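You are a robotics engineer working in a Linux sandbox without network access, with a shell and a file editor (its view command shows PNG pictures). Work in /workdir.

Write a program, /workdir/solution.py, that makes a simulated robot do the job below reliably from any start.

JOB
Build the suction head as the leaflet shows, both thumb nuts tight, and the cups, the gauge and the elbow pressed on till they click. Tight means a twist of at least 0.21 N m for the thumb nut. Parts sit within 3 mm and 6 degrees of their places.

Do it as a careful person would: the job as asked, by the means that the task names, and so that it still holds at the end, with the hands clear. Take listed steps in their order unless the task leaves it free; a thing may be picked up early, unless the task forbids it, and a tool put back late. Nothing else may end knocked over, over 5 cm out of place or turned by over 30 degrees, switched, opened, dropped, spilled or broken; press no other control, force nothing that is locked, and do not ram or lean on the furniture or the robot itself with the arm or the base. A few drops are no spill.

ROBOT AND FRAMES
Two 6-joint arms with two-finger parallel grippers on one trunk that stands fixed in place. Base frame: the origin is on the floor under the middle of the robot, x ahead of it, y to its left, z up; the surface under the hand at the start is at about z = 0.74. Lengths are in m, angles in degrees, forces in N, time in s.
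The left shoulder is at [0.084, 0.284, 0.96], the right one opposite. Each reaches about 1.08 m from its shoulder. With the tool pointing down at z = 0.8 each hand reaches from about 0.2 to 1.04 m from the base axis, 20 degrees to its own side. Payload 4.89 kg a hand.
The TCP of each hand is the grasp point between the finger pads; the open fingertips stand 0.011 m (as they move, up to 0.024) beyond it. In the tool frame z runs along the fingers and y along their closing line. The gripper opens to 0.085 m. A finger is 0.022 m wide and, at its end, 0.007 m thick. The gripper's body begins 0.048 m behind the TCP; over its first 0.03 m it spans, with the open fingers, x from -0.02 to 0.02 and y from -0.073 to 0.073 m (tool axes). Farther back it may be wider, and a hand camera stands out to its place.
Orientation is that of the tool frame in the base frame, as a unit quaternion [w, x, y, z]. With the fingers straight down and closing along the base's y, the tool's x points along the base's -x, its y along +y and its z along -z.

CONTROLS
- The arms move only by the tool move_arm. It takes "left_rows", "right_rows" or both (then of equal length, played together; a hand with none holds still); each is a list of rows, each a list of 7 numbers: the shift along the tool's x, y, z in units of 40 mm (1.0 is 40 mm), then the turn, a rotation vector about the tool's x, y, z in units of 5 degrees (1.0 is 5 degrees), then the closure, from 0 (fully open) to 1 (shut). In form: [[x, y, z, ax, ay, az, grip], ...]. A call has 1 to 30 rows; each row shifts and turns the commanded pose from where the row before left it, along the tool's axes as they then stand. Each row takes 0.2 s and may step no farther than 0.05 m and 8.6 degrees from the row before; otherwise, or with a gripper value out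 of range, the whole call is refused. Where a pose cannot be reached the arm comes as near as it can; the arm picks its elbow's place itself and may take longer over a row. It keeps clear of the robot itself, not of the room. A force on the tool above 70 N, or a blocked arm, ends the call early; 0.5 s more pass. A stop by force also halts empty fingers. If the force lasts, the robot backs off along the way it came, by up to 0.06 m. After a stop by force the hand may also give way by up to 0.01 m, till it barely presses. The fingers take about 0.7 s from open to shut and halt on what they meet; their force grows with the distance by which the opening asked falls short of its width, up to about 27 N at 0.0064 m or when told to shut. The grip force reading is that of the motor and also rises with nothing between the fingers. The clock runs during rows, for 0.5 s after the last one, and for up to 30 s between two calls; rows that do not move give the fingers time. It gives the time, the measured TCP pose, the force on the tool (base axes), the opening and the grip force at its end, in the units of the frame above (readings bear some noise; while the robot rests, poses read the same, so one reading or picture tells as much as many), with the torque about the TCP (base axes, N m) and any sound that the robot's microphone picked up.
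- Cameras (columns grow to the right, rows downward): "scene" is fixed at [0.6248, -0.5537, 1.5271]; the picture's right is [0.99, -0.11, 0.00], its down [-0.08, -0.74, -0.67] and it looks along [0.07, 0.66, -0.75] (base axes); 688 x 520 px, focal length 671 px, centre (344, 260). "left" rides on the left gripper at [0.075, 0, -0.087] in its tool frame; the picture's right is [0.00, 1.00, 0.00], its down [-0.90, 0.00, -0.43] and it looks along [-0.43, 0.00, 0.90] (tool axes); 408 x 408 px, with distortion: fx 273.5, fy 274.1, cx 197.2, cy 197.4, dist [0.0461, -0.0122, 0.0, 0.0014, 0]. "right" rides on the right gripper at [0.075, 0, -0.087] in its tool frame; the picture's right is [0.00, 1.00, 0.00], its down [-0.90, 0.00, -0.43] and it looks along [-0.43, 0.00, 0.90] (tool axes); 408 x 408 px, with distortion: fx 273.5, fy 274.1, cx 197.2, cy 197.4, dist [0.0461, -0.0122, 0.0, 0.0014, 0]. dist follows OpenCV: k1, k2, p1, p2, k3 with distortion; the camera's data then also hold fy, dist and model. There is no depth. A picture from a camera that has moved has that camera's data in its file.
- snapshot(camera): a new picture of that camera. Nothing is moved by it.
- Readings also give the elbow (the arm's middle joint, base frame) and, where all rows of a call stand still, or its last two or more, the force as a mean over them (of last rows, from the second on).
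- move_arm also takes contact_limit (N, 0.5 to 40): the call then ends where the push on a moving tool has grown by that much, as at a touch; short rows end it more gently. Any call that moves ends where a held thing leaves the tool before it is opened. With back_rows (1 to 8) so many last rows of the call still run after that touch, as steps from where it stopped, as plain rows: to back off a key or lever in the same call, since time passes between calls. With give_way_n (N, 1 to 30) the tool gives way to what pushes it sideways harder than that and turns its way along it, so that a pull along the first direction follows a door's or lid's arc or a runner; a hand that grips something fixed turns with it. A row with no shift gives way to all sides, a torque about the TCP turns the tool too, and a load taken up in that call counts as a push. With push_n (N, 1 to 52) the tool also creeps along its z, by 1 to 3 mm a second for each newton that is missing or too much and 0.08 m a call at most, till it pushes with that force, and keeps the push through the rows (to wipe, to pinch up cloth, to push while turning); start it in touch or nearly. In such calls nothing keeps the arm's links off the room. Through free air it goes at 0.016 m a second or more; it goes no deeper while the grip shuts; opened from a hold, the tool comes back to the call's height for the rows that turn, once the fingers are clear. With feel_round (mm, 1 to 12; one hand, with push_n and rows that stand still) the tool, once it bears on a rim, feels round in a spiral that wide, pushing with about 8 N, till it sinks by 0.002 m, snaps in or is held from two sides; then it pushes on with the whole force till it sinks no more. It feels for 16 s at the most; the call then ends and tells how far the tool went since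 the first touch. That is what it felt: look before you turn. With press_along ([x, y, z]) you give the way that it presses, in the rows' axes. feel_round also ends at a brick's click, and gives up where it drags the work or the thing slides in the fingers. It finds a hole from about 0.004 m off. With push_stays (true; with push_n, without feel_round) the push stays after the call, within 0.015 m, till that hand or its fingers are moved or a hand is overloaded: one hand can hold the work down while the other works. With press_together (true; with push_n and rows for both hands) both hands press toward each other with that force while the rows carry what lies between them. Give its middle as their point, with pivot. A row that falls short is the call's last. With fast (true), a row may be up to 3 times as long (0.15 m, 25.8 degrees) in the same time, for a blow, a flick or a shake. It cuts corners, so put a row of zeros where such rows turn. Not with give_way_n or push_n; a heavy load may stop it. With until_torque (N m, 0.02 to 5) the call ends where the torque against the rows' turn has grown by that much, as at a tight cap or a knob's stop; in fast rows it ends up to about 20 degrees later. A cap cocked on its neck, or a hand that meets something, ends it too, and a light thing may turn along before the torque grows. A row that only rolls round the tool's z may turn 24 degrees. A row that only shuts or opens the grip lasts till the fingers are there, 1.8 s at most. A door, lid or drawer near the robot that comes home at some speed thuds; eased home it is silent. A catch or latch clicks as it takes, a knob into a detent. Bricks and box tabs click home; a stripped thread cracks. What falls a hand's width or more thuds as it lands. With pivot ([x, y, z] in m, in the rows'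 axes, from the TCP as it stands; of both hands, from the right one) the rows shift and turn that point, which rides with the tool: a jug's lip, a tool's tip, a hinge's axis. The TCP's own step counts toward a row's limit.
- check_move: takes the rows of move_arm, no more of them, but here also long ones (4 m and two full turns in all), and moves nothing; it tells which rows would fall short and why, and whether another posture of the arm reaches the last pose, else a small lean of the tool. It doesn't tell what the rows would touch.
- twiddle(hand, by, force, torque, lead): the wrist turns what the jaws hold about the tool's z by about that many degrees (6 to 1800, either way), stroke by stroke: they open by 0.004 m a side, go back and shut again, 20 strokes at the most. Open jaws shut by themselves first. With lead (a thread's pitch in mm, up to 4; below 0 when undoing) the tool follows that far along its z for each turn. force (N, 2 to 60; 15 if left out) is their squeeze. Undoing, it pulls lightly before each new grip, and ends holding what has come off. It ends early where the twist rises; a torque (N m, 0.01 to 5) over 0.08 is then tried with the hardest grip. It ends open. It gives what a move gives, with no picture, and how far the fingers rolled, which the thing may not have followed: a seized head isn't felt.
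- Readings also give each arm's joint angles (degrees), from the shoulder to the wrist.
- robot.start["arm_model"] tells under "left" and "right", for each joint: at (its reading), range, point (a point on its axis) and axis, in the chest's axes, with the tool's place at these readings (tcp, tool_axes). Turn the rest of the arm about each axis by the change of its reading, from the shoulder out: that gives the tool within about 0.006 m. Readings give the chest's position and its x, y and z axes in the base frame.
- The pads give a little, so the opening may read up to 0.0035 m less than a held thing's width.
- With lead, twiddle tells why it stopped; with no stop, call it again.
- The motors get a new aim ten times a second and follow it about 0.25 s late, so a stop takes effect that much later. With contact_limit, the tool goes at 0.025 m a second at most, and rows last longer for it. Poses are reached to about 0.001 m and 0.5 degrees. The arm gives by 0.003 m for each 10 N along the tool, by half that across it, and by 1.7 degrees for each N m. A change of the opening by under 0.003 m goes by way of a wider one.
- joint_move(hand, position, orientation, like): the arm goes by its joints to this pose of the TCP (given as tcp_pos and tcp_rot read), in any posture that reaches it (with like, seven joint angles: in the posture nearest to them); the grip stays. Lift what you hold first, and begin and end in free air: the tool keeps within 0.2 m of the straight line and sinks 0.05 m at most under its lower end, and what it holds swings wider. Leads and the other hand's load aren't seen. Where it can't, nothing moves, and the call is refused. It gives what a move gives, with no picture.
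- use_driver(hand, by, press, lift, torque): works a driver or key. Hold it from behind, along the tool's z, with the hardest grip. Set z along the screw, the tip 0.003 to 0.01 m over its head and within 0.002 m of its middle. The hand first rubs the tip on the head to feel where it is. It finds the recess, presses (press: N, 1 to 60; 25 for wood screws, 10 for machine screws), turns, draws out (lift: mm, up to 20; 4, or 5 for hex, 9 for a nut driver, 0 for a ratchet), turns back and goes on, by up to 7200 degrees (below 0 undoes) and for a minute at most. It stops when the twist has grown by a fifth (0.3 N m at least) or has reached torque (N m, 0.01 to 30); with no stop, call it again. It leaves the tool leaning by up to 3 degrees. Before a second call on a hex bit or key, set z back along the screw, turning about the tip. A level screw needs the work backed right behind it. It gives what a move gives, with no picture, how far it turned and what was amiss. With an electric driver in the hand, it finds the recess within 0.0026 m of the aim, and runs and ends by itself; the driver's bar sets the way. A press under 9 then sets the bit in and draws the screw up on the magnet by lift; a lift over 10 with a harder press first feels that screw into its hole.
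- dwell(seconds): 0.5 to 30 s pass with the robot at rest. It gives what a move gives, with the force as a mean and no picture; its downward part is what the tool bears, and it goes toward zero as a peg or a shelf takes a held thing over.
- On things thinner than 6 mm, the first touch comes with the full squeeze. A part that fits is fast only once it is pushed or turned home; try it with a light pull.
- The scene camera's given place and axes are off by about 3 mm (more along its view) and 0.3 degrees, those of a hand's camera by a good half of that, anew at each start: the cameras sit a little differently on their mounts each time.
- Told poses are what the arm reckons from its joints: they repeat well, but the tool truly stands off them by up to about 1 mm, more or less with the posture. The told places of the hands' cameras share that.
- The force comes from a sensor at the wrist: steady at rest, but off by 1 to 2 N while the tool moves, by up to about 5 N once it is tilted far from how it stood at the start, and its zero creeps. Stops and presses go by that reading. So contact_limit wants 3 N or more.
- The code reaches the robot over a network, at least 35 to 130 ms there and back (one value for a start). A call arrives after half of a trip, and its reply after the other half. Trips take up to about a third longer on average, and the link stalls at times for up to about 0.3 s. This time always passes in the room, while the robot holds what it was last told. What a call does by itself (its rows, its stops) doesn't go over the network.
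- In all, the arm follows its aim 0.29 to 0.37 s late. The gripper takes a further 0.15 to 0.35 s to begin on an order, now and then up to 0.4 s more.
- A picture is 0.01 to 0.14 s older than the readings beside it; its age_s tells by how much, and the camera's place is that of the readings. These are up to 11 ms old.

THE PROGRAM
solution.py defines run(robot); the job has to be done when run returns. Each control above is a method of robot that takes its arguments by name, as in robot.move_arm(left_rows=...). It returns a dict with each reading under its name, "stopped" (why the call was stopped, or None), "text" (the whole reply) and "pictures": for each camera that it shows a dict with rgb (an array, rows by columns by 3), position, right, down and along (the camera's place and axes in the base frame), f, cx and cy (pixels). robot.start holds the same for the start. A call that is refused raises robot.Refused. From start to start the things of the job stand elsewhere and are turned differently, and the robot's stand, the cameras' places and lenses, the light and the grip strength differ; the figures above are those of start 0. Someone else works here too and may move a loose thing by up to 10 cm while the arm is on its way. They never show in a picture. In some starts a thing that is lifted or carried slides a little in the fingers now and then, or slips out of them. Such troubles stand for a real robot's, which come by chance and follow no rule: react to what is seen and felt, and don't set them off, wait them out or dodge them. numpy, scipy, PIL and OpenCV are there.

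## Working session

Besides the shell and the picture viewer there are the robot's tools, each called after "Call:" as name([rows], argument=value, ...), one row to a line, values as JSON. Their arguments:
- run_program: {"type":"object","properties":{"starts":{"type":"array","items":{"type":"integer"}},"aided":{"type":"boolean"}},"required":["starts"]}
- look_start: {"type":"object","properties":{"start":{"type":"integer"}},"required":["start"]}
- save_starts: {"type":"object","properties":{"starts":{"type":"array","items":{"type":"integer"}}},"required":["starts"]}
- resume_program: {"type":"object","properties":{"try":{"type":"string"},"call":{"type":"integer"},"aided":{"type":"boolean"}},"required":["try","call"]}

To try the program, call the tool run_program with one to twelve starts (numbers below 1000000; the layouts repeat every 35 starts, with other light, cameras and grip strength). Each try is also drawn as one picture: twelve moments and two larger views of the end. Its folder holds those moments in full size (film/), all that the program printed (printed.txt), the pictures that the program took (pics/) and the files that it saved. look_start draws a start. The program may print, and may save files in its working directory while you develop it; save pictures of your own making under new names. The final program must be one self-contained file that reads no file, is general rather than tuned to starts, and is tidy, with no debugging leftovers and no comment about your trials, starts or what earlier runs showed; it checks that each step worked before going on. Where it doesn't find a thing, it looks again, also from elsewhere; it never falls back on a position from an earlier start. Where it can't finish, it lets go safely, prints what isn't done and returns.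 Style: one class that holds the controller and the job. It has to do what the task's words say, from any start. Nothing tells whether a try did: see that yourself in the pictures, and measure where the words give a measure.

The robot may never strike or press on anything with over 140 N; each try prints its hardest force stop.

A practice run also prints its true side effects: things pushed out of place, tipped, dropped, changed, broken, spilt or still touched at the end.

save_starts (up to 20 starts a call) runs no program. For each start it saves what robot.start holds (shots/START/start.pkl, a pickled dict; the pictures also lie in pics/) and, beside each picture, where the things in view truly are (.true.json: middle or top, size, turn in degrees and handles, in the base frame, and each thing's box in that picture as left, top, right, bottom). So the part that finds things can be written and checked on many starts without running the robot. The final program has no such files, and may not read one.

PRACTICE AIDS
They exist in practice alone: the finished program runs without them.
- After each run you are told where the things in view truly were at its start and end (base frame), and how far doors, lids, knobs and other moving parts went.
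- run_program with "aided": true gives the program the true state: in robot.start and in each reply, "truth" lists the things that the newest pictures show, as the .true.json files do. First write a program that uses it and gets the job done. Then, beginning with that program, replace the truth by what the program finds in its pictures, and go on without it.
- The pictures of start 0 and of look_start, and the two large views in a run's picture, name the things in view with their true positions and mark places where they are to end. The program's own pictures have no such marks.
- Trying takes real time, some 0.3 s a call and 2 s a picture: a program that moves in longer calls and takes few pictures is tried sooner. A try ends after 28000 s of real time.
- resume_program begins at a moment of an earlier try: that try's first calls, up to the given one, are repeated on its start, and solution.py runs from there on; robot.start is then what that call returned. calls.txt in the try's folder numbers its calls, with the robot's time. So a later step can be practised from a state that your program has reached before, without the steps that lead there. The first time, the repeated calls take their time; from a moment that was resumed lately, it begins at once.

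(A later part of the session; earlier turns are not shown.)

```bash
cd /workdir && cat src/60_job.py
```

```text
# ---------------------------------------------------------------- the controller and the job

# Spots in the tool frame at which a thing is looked at.
UNDER_CAMERA, AHEAD, ASLANT = (0.075, 0, 0.095), (0, 0, 0.075), (-0.04, 0, 0.065)
PITCH = 1.25 * MM  # of the studs' thread
TIGHT = 0.21  # N m
GIVE = 0.42 * MM  # of arm and pads, for each newton of push


class SuctionHeadBuilder:
    """Works with one hand at a time. A step that goes wrong raises RuntimeError and is redone."""

    def __init__(self, robot):
        self.robot, self.reading = robot, robot.start
        self.closure, self.mounts = dict.fromkeys(SIDES, 0.0), {}
        for hand in SIDES:
            view = make_view(robot.start["pictures"][hand])
            self.mounts[hand] = chain(inverse(self.tool(hand)), (view.eye, view.axes))
        self.hand, self.held, self.begun, self.fastened = "left", None, False, False
        self.things, self.table = [], None
        self.surveys, self.outdated, self.failures = 0, True, 0

    # ------------------------------------------------------------ moving

    def tool(self, hand=None):
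        hand = hand or self.hand
        return (np.array(self.reading[hand + "_tcp_pos"], float),
                Rotation.from_quat(np.roll(self.reading[hand + "_tcp_rot"], -1)).as_matrix())

    def roll(self, hand=None):
        return posture(hand or self.hand, self.tool(hand)).roll

    def gap(self, hand=None):
        return self.reading[(hand or self.hand) + "_finger_gap"]

    def downward(self):
        return (-self.tool()[1][2]).tolist()

    def load(self):
        return carry(self.held.hold, self.held.model.corners) if self.held else None

    def rows_along(self, hand, poses):
        return [[*map(float, a[1].T @ (b[0] - a[0]) / 0.04), *map(float, turn_vector(a[1].T @ b[1]) / 5),
                 self.closure[hand]] for a, b in zip([self.tool(hand)] + poses, poses)]

    def listen(self, reply):
        """Notes the snap of a part that clicks home, and the pop of one that comes off again."""
        for line in reply["text"].splitlines():
            for sound in re.findall("snap|click|pop", line) if line.startswith("heard") else ():
                self.fastened = sound != "pop"

    def play(self, rows, **options):
        """Runs rows, given by hand. Tells whether the stop that the options ask for came."""
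        for start in range(0, len(rows[self.hand]), 30):
            self.reading = self.robot.move_arm(
                **{hand + "_rows": own[start:start + 30] for hand, own in rows.items()}, **options)
            self.listen(self.reading)
            if self.held and self.gap() < self.held.width / 2:
                kind, self.held, self.outdated = self.held.kind, None, True
                raise RuntimeError(f"the {kind} slipped out of the fingers")
            if self.reading["stopped"]:
                if not options:
                    raise RuntimeError(self.reading["stopped"])
                return True
        return False

    def follow(self, poses, **options):
        return self.play({self.hand: self.rows_along(self.hand, poses)}, **options)

    def stand(self, rows, **options):
        return self.follow([self.tool()] * rows, **options)

    def shift(self, by, step=0.02, **options):
        """Moves in a straight line by whole millimetres, which are the steps that the arm takes."""
        by, count = np.round(by, 3), int(length(by) / step) + 1
        return self.follow([shifted(self.tool(), by * (k + 1) / count) for k in range(count)], **options)

    def set_opening(self, gap):
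        self.closure[self.hand] = float(np.clip(1 - gap / WIDE_OPEN, 0, 1))

    def travel(self, goal):
        """Goes up no higher than needed, across, and straight down to the pose."""
        hand, start, points = self.hand, self.tool(), obstacle_points(self.things)
        gap = WIDE_OPEN * (1 - self.closure[hand]) or self.gap()
        for level in np.arange(min(start[0][2], goal[0][2]), 1.25, 0.02):
            a, b = (in_reach(hand, shifted(end, max(0, level - end[0][2]) * Z)) for end in (start, goal))
            if all(clearance(hand, pose, gap, points, self.load()) > 12 * MM
                   for pose in [a] + way_between(hand, a, b, 0.5)[::-1]):
                break
        else:
            raise RuntimeError("there is no free way for the hand")
        legs = [way_between(hand, *leg) + [leg[1]] for leg in ((start, a), (a, b), (b, goal))
                if leg[0] is a or length(leg[1][0] - leg[0][0]) > 1e-4]
        self.follow(sum(legs, []))
        for last in (False, True):
            miss = chain(inverse(self.tool()), goal)
            if length(miss[0]) < 2.5 * MM and length(turn_vector(miss[1])) < 1.2:
                return
            if last or length(miss[0]) > 0.03:
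                raise RuntimeError("the hand did not get to its pose")
            self.follow(way_between(hand, self.tool(), goal))

    def rise(self, by):
        self.follow(way_between(self.hand, self.tool(), in_reach(self.hand, shifted(self.tool(), by * Z)), 0.4))

    def use(self, hand):
        """Takes the other hand out of the way, unless it is there already."""
        for other in SIDES.keys() - {hand}:
            aside = tool_pose(other, np.array([0.36, 0.5 * SIDES[other], 1.0]), -Z, 0)
            if length(self.tool(other)[0] - aside[0]) > 0.02:
                self.hand = other
                self.travel(aside)
        self.hand = hand or self.hand

    # ------------------------------------------------------------ looking

    def picture(self, hand=None):
        hand = hand or self.hand
        reply = self.robot.snapshot(camera=hand)
        self.listen(reply)
        view = make_view(reply["pictures"][hand])
        view.hand, view.tool, view.colours = hand, self.tool(hand), colours(view)
        view.eye, view.axes = chain(view.tool, self.mounts[hand])
        return knowing(view, [Record(kind="hand", model=hand_shape(round(self.gap(hand) / MM)), pose=view.tool)])

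    def past_load(self, view):
        """The view with what its own hand holds drawn in."""
        if self.held and view.hand == self.hand:
            return knowing(view, [Record(kind="load", model=self.held.model, pose=chain(view.tool, self.held.hold))])
        return view

    def look_at(self, point, spot=AHEAD, roll=None):
        """Takes a picture with the point at about this spot of the tool frame."""
        if not self.held:
            self.set_opening(WIDE_OPEN)
        pose = viewpoint(self.hand, point, spot, self.roll() if roll is None else roll,
                         self.gap() if self.held else WIDE_OPEN, obstacle_points(self.things), self.load())
        if pose is None:
            raise RuntimeError("there is no place to look from")
        self.travel(pose)
        return self.past_load(self.picture())

    def the(self, kind):
        return next((thing for thing in self.things if thing.kind == kind), None)

    def all_but(self, *left_out):
        return [thing for thing in self.things if not any(thing is other for other in left_out)]

    def loose(self, kind=None):
        return [thing for thing in self.things
                if thing.kind in PARTS and thing.seat is None and kind in (None, thing.kind)]

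    def note(self, kind, pose):
        """Keeps the pose of a large thing, and of all that sits on the manifold."""
        if self.the(kind):
            self.the(kind).pose = pose
        else:
            self.things.append(thing_at(kind, pose))
        for thing in self.things:
            if thing.seat:
                thing.pose = chain(self.the("manifold").pose, thing.seat)

    def sweep(self):
        """Takes pictures of the whole table with both hands, each time from other places and sides."""
        ahead, spin = [(0, 0), (0.06, 60), (0.03, -60), (-0.03, 0)][self.surveys % 4]
        self.surveys += 1
        lanes = np.array([0.17, 0, -0.17]) * -SIDES[self.hand]
        self.rise(max(0, 1.0 - self.tool()[0][2]))
        views = []
        for x, lane in [(0.56, lane) for lane in lanes] + [(0.8, lane) for lane in lanes[::-1]]:
            ways = {}
            for hand, side in SIDES.items():
                y = lane + 0.25 * side
                goal = np.array([x + ahead, y, 0.99]), turn(X, 85 * y * abs(y)) @ turn(Z, spin) @ FINGERS_DOWN
                ways[hand] = way_between(hand, self.tool(hand), in_reach(hand, goal))
            count = max(map(len, ways.values())) + 1
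            self.play({hand: self.rows_along(hand, way + way[-1:] * (count - len(way)))
                       for hand, way in ways.items()})
            views += [self.past_load(self.picture(hand)) for hand in SIDES]
        return views

    def note_table(self, views):
        """Keeps the table's edges, and the wall that stands a little beyond the left one."""
        self.table = find_table(views)
        left = min(-(offset + 0.8 * x) / y for x, y, offset in self.table if y > 0)
        self.note("wall", (np.array([0, left, TABLE]), EYE))

    def note_large(self, views):
        for kind in ("leaflet", "plate", "rack", "manifold"):
            pose, known = find_large(kind, views), self.the(kind)
            near = known and nearest_views(views, known.pose[0], 6)
            if near:
                kept = fit_pose(known.model, known.pose, near, SLIDING)
                if support(known.model, kept, near) > (0.85 * support(known.model, pose, near) if pose else 0.3):
                    pose = kept
            if pose:
                self.note(kind, pose)
            elif kind == "manifold":
                raise RuntimeError("the manifold is not to be seen")

    def calibrate(self, hand, far_views):
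        """Measures how the hand's camera sits, from views of the manifold at several rolls."""
        self.use(hand)
        manifold = self.the("manifold")
        views = [self.look_at(manifold.pose[0], (0.01, 0, 0.105), roll) for roll in (-110, 0, 110)]
        pose = max(manifold.pose, (manifold.pose[0], manifold.pose[1] @ turn(Z, 180)), key=lambda option: sum(
            slide_search(manifold.model, option, [view], 12 * MM)[0] for view in views))
        views += nearest_views([view for view in far_views if view.hand == hand], pose[0], 1)
        mount, pose = fit_mount(manifold.model, pose, views)
        views = [remounted(view, mount) for view in views[:3]]
        if min(support(manifold.model, pose, [view]) for view in views) < 0.36:
            raise RuntimeError("the manifold is not where it was")
        self.mounts[hand] = chain(inverse(views[0].tool), (views[0].eye, views[0].axes))
        self.note("manifold", pose)

    def survey(self):
        """Finds everything anew that is not yet on the manifold."""
        views = self.sweep()
        if not self.the("rest"):
            self.note_table(views)
            self.note_large(views)
            for hand in ("right", "left"):
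                self.calibrate(hand, views)
            for view in views:
                view.eye, view.axes = chain(view.tool, self.mounts[view.hand])
        self.note_large(views)
        before, self.things = self.loose(), self.all_but(*self.loose())
        missing = [kind for kind, _ in LEAFLET]
        for thing in self.things + [self.held]:
            if thing and thing.kind in missing:
                missing.remove(thing.kind)
        bar = "bar" in missing and find_bar([knowing(view, self.things) for view in views], self.table)
        if bar:
            self.note("bar", bar)
            if not self.the("rest"):
                self.note("rest", shifted(bar, (TABLE - bar[0][2]) * Z))
        parts = find_parts(views, self.table, np.array([0.75, 0, 0]), 0.39, 0.72, self.things)
        for thing in sorted(parts, key=lambda thing: -thing.merit):
            if thing.kind in missing:
                missing.remove(thing.kind)
            elif thing.merit < 0.33:
                continue
            self.things.append(thing)
        self.things += [hidden for hidden in before if hidden.kind in missing and hidden.kind != "bar" and all(
            length(middle_of(hidden) - middle_of(thing)) > 24 * MM for thing in self.loose())]
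        self.outdated = False

    def refit(self, board, views):
        """Measures the manifold or the rack again."""
        views = [knowing(view, self.all_but(board, self.the("leaflet"), self.the("wall"))) for view in views]
        pose = fit_pose(board.model, board.pose, views, SLIDING)
        if support(board.model, pose, views) < 0.55:
            tries = [slide_search(board.model, (board.pose[0], turn(Z, yaw) @ board.pose[1]), views, 14 * MM)
                     for yaw in range(-8, 9)]
            moved = fit_pose(board.model, max(tries, key=first)[1], views, SLIDING)
            if support(board.model, moved, views) > max(0.5, support(board.model, pose, views) + 0.12):
                pose = moved
        if support(board.model, pose, views) < 0.36:
            self.outdated = True
            raise RuntimeError(f"the {board.kind} is not where it was")
        self.note(board.kind, pose)

    def examine(self, known):
        """Looks closely at where a part should be: from two sides and, while in doubt, from more.

        Gives the part that lies there, or None.
        """
        point, roll = middle_of(known), wrap(self.roll() + 70 * min(self.failures, 1))

        def at_point(things):
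            near = [(length(middle_of(thing) - point), thing) for thing in things if thing.kind != "bar"]
            return [thing for distance, thing in sorted(near, key=first) if distance < 24 * MM]

        others, views = self.all_but(*at_point(self.loose())), [self.look_at(point, UNDER_CAMERA, roll)]
        for spot, spin in ((AHEAD, 0), (ASLANT, 50), (ASLANT, 130)):
            views.append(self.look_at(point, spot, roll - np.copysign(spin, roll)))
            for board in (self.the("manifold"), self.the("rack")):
                if board and ground_height([board], point) > TABLE:
                    self.refit(board, views)
            found = find_parts(views, self.table, point * [1, 1, 0], 0.05, 0.05, others, [known])
            thing = next(iter(at_point(found)), None)
            if thing and thing.merit > 0.53 - 0.04 * len(views):
                break
        if thing is None and known.merit > 0.45:
            thing = still_there(known, [knowing(view, others + found) for view in views])
            found += [thing] if thing else []
        self.things = others + found
        return thing

    def examine_bar(self):
        bar = self.the("bar")
        views = [knowing(self.look_at(middle_of(bar), np.add(spot, 0.04 * Z)), self.all_but(bar, self.the("rest")))
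                 for spot in (UNDER_CAMERA, AHEAD)]
        bar.pose = settle_bar(slide_search(bar.model, bar.pose, views, 8 * MM)[1], views)
        return bar if support(bar.model, bar.pose, views) > 0.36 else None

    def measure_hold(self, view, ways, slides=(0,)):
        """Measures how the part sits between the fingers, free to differ in the given ways.
< truncated lines 301-432 >
...self.downward())
            thing.pose = shifted(thing.pose, 0.7 * way)
        self.rise(0.04)

    def pick(self, thing, grasp):
        """Closes the fingers on a part, after a last look from just above it."""
        self.use(grasp.hand)
        corners = carry(thing.pose, thing.model.corners)
        above = corners[:, 2].max() - carry(grasp.pose, grasp.grip.point)[2] + 22 * MM
        self.set_opening(grasp.opening)
        self.travel(shifted(grasp.tool, above * Z))
        views = [knowing(self.picture(), self.all_but(thing))]
        pose = fit_pose(thing.model, grasp.pose, views, freedoms([X, Y]))
        if presence(thing.kind, pose, views) < 0.25:
            raise RuntimeError(f"the {thing.kind} has been moved")
        tool = shifted(grasp.tool, pose[0] - grasp.pose[0])
        if self.shift(tool[0] - self.tool()[0], 4 * MM, contact_limit=7):
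            if self.tool()[0][2] > tool[0][2] + 2 * MM:
                raise RuntimeError(f"the fingers met something on their way to the {thing.kind}")
        self.set_opening(0)
        self.stand(1)
        if abs(self.gap() - grasp.grip.width + MM) > 3.5 * MM:
            raise RuntimeError(f"the fingers did not get a good hold of the {thing.kind}")
        hold = chain(inverse(self.tool()), pose)
        point, axes = carry(hold, grasp.grip.point) * [1, 0, 1], hold[1]
        if thing.kind in ("elbow", "bar"):
            axes = turn_onto(axes @ grasp.grip.axes[:, 1], Y) @ axes
        else:
            axes = turn_onto(axes[:, 2], axes[:, 2] * [1, 0, 1]) @ axes
        self.things = self.all_but(thing)
        self.held = Record(kind=thing.kind, model=thing.model, width=grasp.grip.width,
                           pivot=grasp.grip.point, hold=(point - axes @ grasp.grip.point, axes))
        turns = [Z, grasp.pose[1][:, 0]] if thing.kind == "bar" else []
        self.measure_hold(knowing(self.picture(), self.things), freedoms([X, Y], turns))

    def lift(self, step=5 * MM):
        """Lifts the part with a light pull. Tells whether it came; if not, it is set back."""
        start, push = self.tool()[0], self.reading[self.hand + "_wrist_force"][2]
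        if push > 6:
            self.shift(push * GIVE * Z)
        if self.shift(22 * MM * Z, step, contact_limit=8 if self.held.kind in CLICKING else 4.5):
            self.shift(start - self.tool()[0], 2 * MM, contact_limit=10)
            return False
        return True

    def held_pose(self):
        return chain(self.tool(), self.held.hold)

    def release(self):
        """Opens the fingers a little and lifts them clear. Gives the part as it was left."""
        thing, width, self.held = thing_at(self.held.kind, self.held_pose()), self.held.width, None
        self.things.append(thing)
        self.set_opening(width + 8 * MM)
        self.stand(1)
        top = carry(thing.pose, thing.model.corners)[:, 2].max()
        self.rise(top + 35 * MM - self.tool()[0][2])
        return thing

    def lower(self, goal, step=2 * MM, limit=5):
        """Lowers the part to just under the goal, or till it touches. Gives its height over it."""
        self.shift(goal[0] - MM * Z - self.held_pose()[0], step, contact_limit=limit)
        return self.held_pose()[0][2] - goal[0][2]

    def line_up(self, board, place, height):
        """Brings the part over a place on a board, by a picture that shows them both."""
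        def tool_at(above):
            return chain(shifted(chain(board.pose, place), above * Z), inverse(self.held.hold))

        self.travel(tool_at(height + 16 * MM))
        view = self.picture()
        self.measure_hold(view, freedoms([Z, view.tool[1][:, 1]], [Z] * (self.held.kind == "bar")), (0, 5, -5, 10, -10))
        self.refit(board, [self.past_load(view)])
        aim, tool = tool_at(height + 9 * MM), self.tool()
        half_degrees = np.round(2 * turn_vector(aim[1] @ tool[1].T))
        if length(half_degrees) > 12 or length((aim[0] - tool[0])[:2]) > 8 * MM:
            raise RuntimeError(f"the {self.held.kind} or the {board.kind} has shifted")
        aim = aim[0], turn(half_degrees, length(half_degrees) / 2) @ tool[1]
        self.follow(way_between(self.hand, tool, aim))
        self.shift(chain(board.pose, place)[0] + (height + 4 * MM) * Z - self.held_pose()[0])

    def insert(self, board, place, slide):
        """Slides the part into or onto its place. Where it catches: pushes, then feels for the way in."""
        self.line_up(board, place, slide)
        goal = chain(board.pose, place)
        deep = {"nut": 9.5 * MM, "cup": 7 * MM}.get(self.held.kind, 6 * MM)
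        height, stalls = self.lower(goal), 0
        while height > deep and not self.fastened:
            if stalls == 0:
                self.stand(6, push_n=8, press_along=self.downward())
            elif stalls == 1:
                self.stand(2, push_n=8, press_along=self.downward(), feel_round=4)
            else:
                raise RuntimeError(f"the {self.held.kind} did not go in")
            before, height = height, self.held_pose()[0][2] - goal[0][2]
            stalls = 0 if height < before - 1.5 * MM else stalls + 1
            if height > deep and not stalls:
                height = self.lower(shifted(self.held_pose(), -height * Z))

    def fasten(self, seat):
        """Screws a nut down; presses any other part, till it clicks."""
        if self.held.kind == "nut":
            self.screw_down(seat)
        for force in (12, 25):
            if not self.fastened:
                self.stand(8, push_n=force, press_along=self.downward())
                if self.held_pose()[0][2] < TABLE + seat[0][2] - 12 * MM:
                    raise RuntimeError(f"the {self.held.kind} has missed its seat")

    def deliver(self, target):
        """Takes the part in the hand to the target, and leaves it there."""
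        held = self.held
        _, pose = best_placing(self.hand, held.hold, held.width, target, obstacle_points(self.things), self.roll())
        if pose is None:
            raise RuntimeError(f"the {held.kind} can not be put down as it is held")
        if target.board:
            self.begun, self.fastened = bool(target.seat), False
            self.insert(target.board, chain(inverse(target.board.pose), pose), target.slide)
        else:
            self.travel(chain(shifted(pose, 20 * MM * Z), inverse(held.hold)))
            if self.lower(pose, limit=4) > 12 * MM:
                self.outdated = True
                raise RuntimeError("something lies where a part was to be put down")
        if target.seat and held.kind in FASTENED:
            self.fasten(target.seat)
        self.release()

    def arc(self, centre, step, most=360):
        """Poses that take the hand clockwise round an upright axis, as far as it can go."""
        tool, points, poses = self.tool(), obstacle_points(self.things), []
        spare = 0.7 * MM if step < 0 else -0.7 * MM
        for degrees in np.arange(1, most // abs(step) + 1) * step:
            spin = turn(-Z, degrees)
            pose = centre + spin @ (tool[0] - centre), spin @ tool[1]
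            if not reaches(self.hand, pose, 0, 2 * spare) or clearance(self.hand, pose, 0.036, points) < spare:
                break
            poses.append(pose)
        return poses

    def twist(self):
        """The wrist's moment about the upright through the nut."""
        force, moment = (np.array(self.reading[self.hand + name]) for name in ("_wrist_force", "_moment"))
        return (moment + np.cross(-15 * MM * self.tool()[1][:, 2], force))[2]

    def screw_down(self, seat):
        """Turns the nut in the hand down its stud, stroke by stroke, till the wrist feels it tight."""
        held, self.held, manifold = self.held, None, self.the("manifold")
        snug = tight = False
        to_go = min(chain(self.tool(), held.hold)[0][2] - chain(manifold.pose, seat)[0][2], 7.5 * MM) / PITCH * 360
        while not tight:
            if to_go < -900:
                raise RuntimeError("the nut did not come tight")
            self.set_opening(held.width + 9 * MM)
            self.stand(1)
            back = self.arc(chain(manifold.pose, seat)[0], -20, 60 if snug else 360) or [self.tool()]
            self.follow(back + back[-1:], fast=True)
            self.refit(manifold, [self.picture()])
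            centre = chain(manifold.pose, seat)[0]
            nut = centre + max(0, to_go - 120) / 360 * PITCH * Z
            self.shift(nut - chain(self.tool(), held.hold)[0])
            idle = self.twist()
            self.set_opening(0)
            self.stand(1)
            if abs(self.gap() - held.width) > 4 * MM:
                raise RuntimeError("the nut is not between the fingers")
            step = 2 if snug else 20 if to_go > 250 else 6
            stroke = self.arc(centre, step, {2: 60, 20: to_go - 200, 6: 360}[step])
            if not stroke:
                raise RuntimeError("the hand has no room to turn the nut")
            if snug:
                tight, snug = self.tighten(centre, idle, len(stroke)), False
            else:
                snug = self.follow(stroke, fast=step > 8, until_torque=0.1)
            to_go -= step * (1 if snug else len(stroke))
        self.held, self.fastened = held, True

    def tighten(self, centre, idle, steps):
        """Turns on by small steps, till the twist is well over tight or the fingers slip round.

        Tells whether two readings in a row showed the nut to be tight.
        """
        twists = [0]
        for _ in range(steps):
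            self.follow(self.arc(centre, 1, 2) or [self.tool()])
            twists.append(self.twist() - idle)
            if min(twists[-2:]) > TIGHT + 0.09 or twists[-1] > 2 * TIGHT:
                return True
        return np.minimum(twists[1:], twists[:-1])[:-6].max(initial=0) > TIGHT + 0.03

    def inspect(self, kind, seat):
        """Looks at a seat. Gives the part that is on it, all the way down or not, or None."""
        manifold, views = self.the("manifold"), []
        thing = thing_at(kind, chain(manifold.pose, seat))
        presumed = [other for other in self.loose() if length((other.pose[0] - thing.pose[0])[:2]) < 10 * MM]
        others = self.all_but(*presumed)
        self.things.append(thing)
        for spin in (0, 70, 70):
            roll = self.roll() - np.copysign(spin, self.roll())
            views.append(self.look_at(middle_of(thing), roll=roll))
            self.refit(manifold, views)
            goal, clear = chain(manifold.pose, seat), [knowing(view, others) for view in views]
            ways = freedoms([Z, views[0].tool[1][:, 1]], [Z] * (kind == "elbow"))
            fits = [fit_pose(thing.model, shifted(goal, z * MM * Z), clear, ways)
                    for z in range(0, PARTS[kind].slide + 3, 4)]
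            thing.merit, pose = max(((presence(kind, fit, clear), fit) for fit in fits), key=first)
            settled = len(views) == 3 or is_seated(pose, goal)
            if settled and thing.merit > 0.4 - 0.04 * len(views):
                thing.pose, self.things = pose, others + [thing]
                return thing
        self.things, self.outdated = others, self.outdated or bool(presumed)
        return None

    # ------------------------------------------------------------ the job

    def advance(self, kind, seat):
        """Makes the next move toward having a part on this seat. Tells whether it is there."""
        if self.outdated:
            self.survey()
        if self.held:
            self.deliver(self.target_for_load(seat))
            return False
        thing = self.begun and self.inspect(kind, seat)
        if self.begun and not thing:
            self.begun = False
            raise RuntimeError(f"the {kind} is not on its seat")
        if not thing:
            self.deliver(self.fetch(kind, seat))
            return False
        goal = chain(self.the("manifold").pose, seat)
        if is_seated(thing.pose, goal) and (self.fastened or kind not in FASTENED):
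            thing.seat, thing.pose = seat, goal
            return True
        self.failures += 1
        grasp = self.grasp_for(thing, self.seat_target(kind, seat))
        if grasp is None:
            raise RuntimeError(f"the {kind} is not down on its seat and can not be taken")
        self.fastened = False
        self.pick(thing, grasp)
        if kind in CLICKING:
            self.fasten(seat)
        if self.fastened or not self.lift(MM):
            self.fasten(seat)
            self.fastened |= self.failures > 3
            self.release()
        return False

    def install(self, kind, seat):
        """Gets one part to its seat, by as many moves as that takes."""
        self.failures, self.begun, self.fastened = 0, False, False
        for _ in range(24):
            try:
                if self.advance(kind, seat):
                    return True
            except (RuntimeError, self.robot.Refused) as trouble:
                print(f"Trying again: {trouble}.")
                self.failures += 1
                self.back_off()
            if self.failures > 10:
                break
        return False

    def target_for_load(self, seat):
        """Where to go with a part that is still in the hand after something went wrong."""
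        held, points = self.held, obstacle_points(self.things)
        thing = thing_at(held.kind, self.held_pose())
        tips_beyond = max(0, fingertip(held.width) + 3 * MM - self.load()[:, 2].max())
        targets = [self.upright_target(thing), self.table_target(thing, [thing.pose[1]]),
                   self.table_target(thing, [FINGERS_DOWN @ held.hold[1]], above=tips_beyond)]
        if seat and (self.failures % 3 or thing.kind == "bar"):
            targets.insert(0, self.seat_target(thing.kind, seat))
        return next((target for target in targets
                     if best_placing(self.hand, held.hold, held.width, target, points, 0)[1]), targets[-1])

    def back_off(self):
        """Gets the hand up into free air without pulling anything along."""
        try:
            if not self.held:
                self.set_opening(self.gap() + 8 * MM)
                self.stand(1)
            elif self.tool()[0][2] < TABLE + 0.14 and not self.lift(2 * MM):
                self.release()
            self.rise(max(0, TABLE + 0.17 - self.tool()[0][2]))
        except (RuntimeError, self.robot.Refused) as trouble:
            print(f"While backing off: {trouble}.")

    def build(self):
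        for done, (kind, seat) in enumerate(LEAFLET):
            if not self.install(kind, seat):
                print("Not done:", ", ".join(kind for kind, _ in LEAFLET[done:]))
                break
        try:
            if self.held:
                self.deliver(self.target_for_load(None))
            self.use(None)
        except (RuntimeError, self.robot.Refused) as trouble:
            print(f"While clearing the hands: {trouble}.")


def run(robot):
    SuctionHeadBuilder(robot).build()
```

```bash
cd /workdir && awk '/STEP 2 /{p=1} /STEP 3 /{p=0} p' runs/026_start77/log.txt | cut -c1-260 | head -120
```

```text
[78 t143 r387] == STEP 2 stem
[84 t154 r395]   refit v32 rack [-0.14  0.61] -0.07 sup 0.82
[84 t154 r398]  examine v33 left stem(0.53 [0.6933 0.3151 0.783 ] tilt0) [0.4 0.5 0. ] new: []
[84 t154 r399]  move left cost 0.04 lean 0->0 open 0.022 to seat
[89 t163 r406]   hold v34 d [-0.06  0.13  0.  ] [0. 0. 0.] sup 0.56 gap 8.0
[89 t163 r406]   picked pres 0.61 [ 0.7  0.  -0.2] grip 26.0
[92 t170 r412] TROUBLE v35 pres0.61 RuntimeError: the hand did not get to its pose ['install', 'advance', 'deliver', 'insert', 'line_up', 'travel']
[97 t176 r421]   hold v35 d [-0.   -0.17  0.22] [ 0. -0. -0.] sup 0.32 gap 5.6
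[97 t176 r421]   refit v35 manifold [ 1.54 -0.6 ] -0.24 sup 0.71
[99 t178 r424]   lined [ 0.45 -0.18 18.98] [-0.06 -0.2  -0.08]
[100 t179 r425]   lowered [ 0.91 -0.71 18.88] [-0.2, 0.4, 1.0] stop
[101 t181 r428]    play {'push_n': 8} went [-0.4  0.1  0. ] F [-1.0, 0.1, 7.6] M 0.01  []
[102 t198 r451]    play {'push_n': 8, 'feel_round': 4} went [-0.7 -0.2  0.1] F [1.3, -0.1, 7.2] M 0.0  []
[102 t198 r451] TROUBLE v36 pres0.61 RuntimeError: the stem did not go in ['install', 'advance', 'deliver', 'insert']
[107 t205 r460]   hold v36 d [ 0.   -0.04 -0.15] [ 0. -0. -0.] sup 0.28 gap 6.0
[107 t205 r460]   refit v36 manifold [-0.17  0.28] 0.1 sup 0.67
[109 t207 r462]   lined [ 1.    0.31 19.13] [ 0.05 -0.24  0.3 ]
[110 t208 r463]   lowered [ 0.9   0.21 19.13] [0.2, -1.0, 1.3] stop
[111 t210 r465]    play {'push_n': 8} went [-0.1  0.3  0. ] F [-0.3, -1.3, 7.5] M 0.0  []
[112 t227 r486]    play {'push_n': 8, 'feel_round': 4} went [-1.3  0.6  0. ] F [1.4, -1.4, 6.6] M -0.01  []
[112 t227 r486] TROUBLE v37 pres0.61 RuntimeError: the stem did not go in ['install', 'advance', 'deliver', 'insert']
[117 t235 r498] TROUBLE v37 pres0.61 RuntimeError: the hand did not get to its pose ['install', 'advance', 'deliver', 'insert', 'line_up', 'travel']
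[122 t244 r508] TROUBLE v37 pres0.61 RuntimeError: the hand did not get to its pose ['install', 'advance', 'deliver', 'insert', 'line_up', 'travel']
[127 t252 r516] TROUBLE v37 pres0.61 RuntimeError: the hand did not get to its pose ['install', 'advance', 'deliver', 'insert', 'line_up', 'travel']
[132 t260 r524] TROUBLE v37 pres0.61 RuntimeError: the hand did not get to its pose ['install', 'advance', 'deliver', 'insert', 'line_up', 'travel']
[137 t269 r533]   hold v37 d [0. 0. 0.] [0. 0. 0.] sup 0.19 gap 6.0
[137 t269 r533]   refit v37 manifold [-0.34 -0.33] -0.02 sup 0.67
[139 t271 r535]   lined [ 0.96  0.37 28.93] [-0.1  -0.67 -0.05]
[140 t272 r537]   lowered [ 1.75  0.74 24.83] [0.2, 0.5, -0.9] stop
[141 t274 r538]    play {'push_n': 8} went [ -0.8  -0.7 -18.1] F [0.0, 0.8, -0.4] M 0.01  []
[142 t275 r539]   lowered [-0.06  0.33 -1.47] [-0.4, 0.6, -0.7] 
[146 t280 r543]   refit v38 manifold [0.46 0.36] -0.05 sup 0.82
[148 t282 r545]   refit v39 manifold [-0.01  0.04] 0.06 sup 0.75
[150 t286 r548]   refit v40 manifold [-0.07 -0.06] -0.01 sup 0.76
[150 t286 r549]  INSPECT v38+3 stem None None False
[150 t286 r549] TROUBLE v41 pres0.01 RuntimeError: the stem is not on its seat ['install', 'advance']
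[171 t305 r622] SURVEY v53 bar:1.00 gauge:0.59 sleeve:0.59/90 sleeve:0.56 elbow:0.55/90 sleeve:0.54 cup:0.53 cup:0.52 cup:0.52 cup:0.45 nut:0.44 nut:0.41 sleeve:0.38 stem:0.37/68 stem:0.30 manifold(1.00 [0.7835 0.07   0.7745] tilt0)
[178 t348 r654]  examine v56 left stem(0.46 [0.8421 0.0726 0.7581] tilt68) [0.1 1.  0. ] new: []
[178 t348 r688]  move left cost 1.48 lean 19->15 open 0.022 to table
[183 t385 r703]   hold v57 d [ 0.25  0.32 -0.03] [ 0.  0. -0.] sup 0.60 gap 8.0
[183 t385 r703]   picked pres 0.52 [-0.7 -0.2 -0.1] grip 25.8
[184 t387 r704] TROUBLE v58 pres0.52 RuntimeError: the stem slipped out of the fingers ['install', 'advance', 'fetch', 'lift', 'shift', 'follow', 'play']
[205 t405 r756] SURVEY v70 bar:1.00 cup:0.65 gauge:0.58 sleeve:0.55 sleeve:0.53 cup:0.51 nut:0.51 cup:0.49/40 cup:0.47 nut:0.45 sleeve:0.43/90 elbow:0.42/90 sleeve:0.41 stem:0.37/68 stem:0.30 manifold(1.00 [0.7826 0.0707 0.7745] tilt0)
[211 t443 r783]  examine v72 left stem(0.47 [0.8325 0.0715 0.7601] tilt63) [ 0.7 -2.5  2. ] new: []
[211 t443 r842]  move left cost 3.50 lean 18->20 open 0.022 to table
[216 t482 r861]   hold v73 d [-0.45  0.21 -0.15] [-0. -0.  0.] sup 0.54 gap 7.6
[216 t482 r861]   picked pres 0.58 [0.7 0.7 0.5] grip 25.4
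[219 t490 r868]   lowered [ 0.18  0.19 -0.57] [-0.4, 0.7, 0.8] 
[225 t496 r876]  examine v76 left stem(0.46 [0.6591 0.0409 0.7463] tilt95) [-1.   0.8  0.5] new: []
[225 t496 r877]  move right cost 9.03 lean 60->35 open 0.022 to rack
[234 t521 r890]   hold v77 d [-0.07 -0.8  -0.13] [-0. -0.  0.] sup 0.45 gap 7.6
[234 t521 r890]   picked pres 0.38 [-0.8 -0.5  0.6] grip 25.6
[237 t528 r896]   hold v78 d [0.11 0.39 0.16] [-0.  0. -0.] sup 0.38 gap 7.6
[237 t528 r896]   refit v78 rack [-1.09  0.11] -0.4 sup 0.67
[239 t530 r898]   lined [ 0.33  0.34 16.15] [-0.03 -0.3   0.28]
[240 t532 r900]   lowered [0.23 0.21 0.72] [-1.2, -0.1, 4.2] 
[246 t540 r905]   refit v80 rack [-0.03 -0.04] 0.26 sup 0.73
[248 t546 r914]   refit v81 rack [-0.02 -0.09] -0.01 sup 0.67
[248 t546 r916]  examine v82 right stem(0.41 [0.6334 0.2543 0.783 ] tilt0) [-0.4  0.1 -0.7] new: []
[248 t546 r917]  move left cost 0.22 lean 0->0 open 0.022 to seat
[255 t565 r930]   hold v83 d [-0.25  0.11  0.  ] [ 0. -0.  0.] sup 0.61 gap 8.0
[255 t565 r930]   picked pres 0.64 [ 1.9  0.1 -0.8] grip 25.9
[258 t570 r934]   hold v84 d [ 0.   -0.01  0.53] [ 0.  0. -0.] sup 0.44 gap 8.0
[258 t570 r934]   refit v84 manifold [ 0.66 -0.71] 0.06 sup 0.70
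[260 t572 r936]   lined [ 0.06  0.07 15.18] [0.16 0.26 0.11]
[261 t574 r938]   lowered [0.25 0.11 0.18] [-0.4, 0.7, 0.1] 
[265 t578 r941]   refit v85 manifold [ 0.04 -0.18] -0.09 sup 0.59
[265 t578 r941]  INSPECT v85+1 stem 0.41 [-0.   0.  -2.7] False
```

```bash
cd /workdir && sed -n 299,436p src/60_job.py
```

```text
    def measure_hold(self, view, ways, slides=(0,)):
        """Measures how the part sits between the fingers, free to differ in the given ways.

        A stubby part that fits badly like that may have tipped about the line between the pads.
        """
        held = self.held
        pose, across = chain(view.tool, held.hold), view.tool[1][:, 1]
        pivot = carry(pose, held.pivot)

        def best_fit(guesses, free):
            fits = [fit_pose(held.model, guess, [view], free) for guess in guesses]
            return max(((support(held.model, fit, [view]) - 5 * length(carry(fit, held.pivot) - pivot), fit)
                        for fit in fits), key=first)

        merit, best = best_fit([shifted(pose, -slide * MM * Z) for slide in slides], ways)
        if merit < 0.42 and held.kind in STUBBY:
            tips = [turn(across, degrees) for degrees in range(-90, 91, 10)]
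            aside = unit(np.cross(across, pivot - view.eye))
            guesses = [(pivot + k * MM * aside + tip @ (pose[0] - pivot), tip @ pose[1])
                       for tip in tips for k in range(-6, 7, 3)]
            other, tipped = best_fit(guesses, freedoms(EYE, [across]))
            if other > max(0.44, merit + 0.14):
                merit, best = other, tipped
        if merit > 0.25:
            held.hold = chain(inverse(view.tool), best)

    # ------------------------------------------------------------ planning

    @staticmethod
    def target(poses, board=None, slide=0, lean=60, care=1, seat=None, leads_on=lambda pose: True):
        return Record(poses=poses, board=board, slide=slide, lean=lean, care=care, seat=seat, leads_on=leads_on)

    def seat_target(self, kind, seat):
        manifold = self.the("manifold")
        return self.target([(0, chain(manifold.pose, (seat[0], seat[1] @ spin))) for spin in same_looking(kind)],
                           manifold, PARTS[kind].slide * MM, lean=35, care=3, seat=seat)

    def table_target(self, thing, attitudes, above=0, **more):
        spots = free_spots(obstacle_points(self.all_but(thing)), self.table) + above * Z
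        turned = [turn(Z, yaw) @ attitude for attitude in attitudes for yaw in range(0, 360, 20)]
        return self.target([(0.2 * k, (spot - axes @ thing.model.middle * [1, 1, 0]
                                       - (thing.model.corners @ axes[2]).min() * Z, axes))
                            for k, spot in enumerate(spots) for axes in turned], **more)

    def upright_target(self, thing):
        """Where a part can stand between two grasps: on the table, or in a free hole of the rack."""
        rack = self.the("rack")
        if not (PARTS[thing.kind].spigot and rack):
            return self.table_target(thing, [EYE])
        holes = [carry(rack.pose, np.array([x, y, 6]) * MM) for x, y in RACK_HOLES]
        others = obstacle_points([other for other in self.loose() if other is not thing])
        return self.target([(0, (hole, turn(Z, yaw))) for hole in holes for yaw in range(0, 360, 15)
                            if length((others - hole)[:, :2]).min(initial=1) > 22 * MM], rack, 12 * MM, lean=55, care=1.5)

    def lying_target(self, thing):
        """Where a part can lie on its side such that the next grasp can stand it up."""
        upright, known = self.upright_target(thing), {}

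        def leads_on(pose):
            if id(pose) not in known:
                known[id(pose)] = self.grasp_for(thing, upright, pose) is not None
            return known[id(pose)]

        axis, tilt = X if thing.kind == "elbow" else Y, 95 if thing.kind == "stem" else 90
        return self.table_target(thing, [turn(axis, tilt), turn(axis, -tilt)], leads_on=leads_on)

    def grasp_for(self, thing, target, pose=None):
        others, imagined = self.all_but(thing), thing_at(thing.kind, pose or thing.pose)
        corners = carry(imagined.pose, thing.model.corners)
        below = [other for other in others if middle_of(other)[2] < middle_of(imagined)[2] or other.kind != "bar"]
        ground = min(ground_height(below, corners).max(), corners[:, 2].min() + MM)
        if not target.poses:
            return None
        return best_grasp(imagined, max(ground, TABLE), target, obstacle_points(others),
                          {hand: self.roll(hand) for hand in SIDES}, 0.4 * self.failures)

    def next_move(self, thing, seat):
        """The grasp and target that get a part to its seat or, failing that, a step nearer."""
        to_seat = self.seat_target(thing.kind, seat)
        direct, standing = self.grasp_for(thing, to_seat), tilt_of(thing.pose) < 30
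        over_seat = to_seat.poses[0][1][0] + 0.09 * Z
        plain = PARTS[thing.kind].spigot or not any(
            reaches(hand, tool_pose(hand, over_seat, -Z, 0)) for hand in SIDES)
        if direct and (direct.lean < 11 or thing.kind == "bar" or (standing and (plain or self.failures > 2))):
            return direct, to_seat
        steps = [self.upright_target]
        if not standing:
            steps += [self.lying_target, lambda thing: self.table_target(
                thing, [thing.pose[1] @ spin for spin in same_looking(thing.kind)[:1]])]
        for step in steps:
            target = step(thing)
            grasp = self.grasp_for(thing, target)
            if grasp:
                return grasp, target
        return direct, to_seat

    def hand_for(self, point):
        """The working hand if it reaches the point with ease, else the nearer one."""
        away = {hand: length((point - shoulder)[:2]) for hand, shoulder in SHOULDERS.items()}
        return self.hand if away[self.hand] < 0.9 else min(away, key=away.get)

    # ------------------------------------------------------------ handling parts

    def fetch(self, kind, seat):
        """Picks up a part of this kind. Gives the target that it is to be taken to."""
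        place, hemmed_in = carry(self.the("manifold").pose, seat[0]), None
        for known in sorted(self.loose(kind), key=lambda thing: length(middle_of(thing) - place)):
            self.use(self.hand_for(middle_of(known)))
            thing = self.examine_bar() if kind == "bar" else self.examine(known)
            if thing is None or thing.kind != kind:
                break
            grasp, target = self.next_move(thing, seat)
            if grasp:
                self.pick(thing, grasp)
                if not self.lift():
                    self.release()
                    raise RuntimeError(f"the {kind} is held down")
                return target
            hemmed_in = thing
        else:
            if hemmed_in:
                self.draw_out(hemmed_in)
                raise RuntimeError(f"the {kind} had to be drawn into the open")
        self.outdated = True
        raise RuntimeError(f"no {kind} is where it was last seen")

    def draw_out(self, thing):
        """Sets the shut fingers on a part that they can't close round, and slides it into the open."""
        hand, tool, way = best_drag(thing, obstacle_points(self.all_but(thing)), self.table, self.failures)
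        self.use(hand)
        self.set_opening(2 * MM)
        self.travel(shifted(tool, 15 * MM * Z))
        if self.shift(-19 * MM * Z, 2 * MM, contact_limit=3):
            self.shift(way, 2 * MM, push_n=4, press_along=self.downward())
            thing.pose = shifted(thing.pose, 0.7 * way)
        self.rise(0.04)

    def pick(self, thing, grasp):
```

```bash
cd /workdir && sed -n 88,142p runs/026_start77/calls.txt | cut -c1-330; cat dev/show.py | head -40; python dev/show.py size=400 cols=4 026_start77:34,35,36,37,38,39,57,58
```

```text
88 163.3 s move_arm
89 163.4 s snapshot
90 165.2 s move_arm
91 168.7 s move_arm
92 169.6 s move_arm
93 170.4 s move_arm
94 173.5 s move_arm
95 174.8 s move_arm
96 176.1 s move_arm
97 176.2 s snapshot
98 177.2 s move_arm
99 178.1 s move_arm
100 179.3 s move_arm
101 181.2 s move_arm
102 198.1 s move_arm
103 198.9 s move_arm
104 202.0 s move_arm
105 203.5 s move_arm
106 204.8 s move_arm
107 204.9 s snapshot
108 205.9 s move_arm
109 206.7 s move_arm
110 208.0 s move_arm
111 209.9 s move_arm
112 226.7 s move_arm
113 227.6 s move_arm
114 230.7 s move_arm
115 232.2 s move_arm
116 234.5 s move_arm
117 235.4 s move_arm
118 236.3 s move_arm
119 239.3 s move_arm
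120 240.6 s move_arm
121 243.6 s move_arm
122 244.4 s move_arm
123 245.3 s move_arm
124 248.4 s move_arm
125 249.7 s move_arm
126 251.1 s move_arm
127 252.0 s move_arm
128 252.8 s move_arm
129 255.9 s move_arm
130 257.2 s move_arm
131 259.5 s move_arm
132 260.4 s move_arm
133 261.3 s move_arm
134 264.4 s move_arm
135 265.6 s move_arm
136 268.6 s move_arm
137 268.7 s snapshot
138 269.7 s move_arm
139 270.6 s move_arm
140 271.7 s move_arm
141 273.6 s move_arm
142 275.1 s move_arm
"""python dev/show.py [half=N size=N c=(u,v) draw=0] run:view ..."""
exec(open('/workdir/dev/lib.py').read())
o=dict(half=204,size=500,c=None,draw=1,gamma=1.0,cols=3); ims=[]; lab=[]; C={}
for a in sys.argv[1:]:
    if '=' in a: k,v=a.split('='); o[k]=eval(v); continue
    r,ns=a.split(':'); S=C.setdefault(r,None) or load_views(r); C[r]=S
    for n in ns.split(','): ims.append(full(S[int(n)],o['size'],half=o['half'],centre=o['c'],gamma=o['gamma'],draw=o['draw'])); lab.append(f'{r}:{n}')
mont(ims,'/workdir/v/a.png',o['cols'],1,lab)
```

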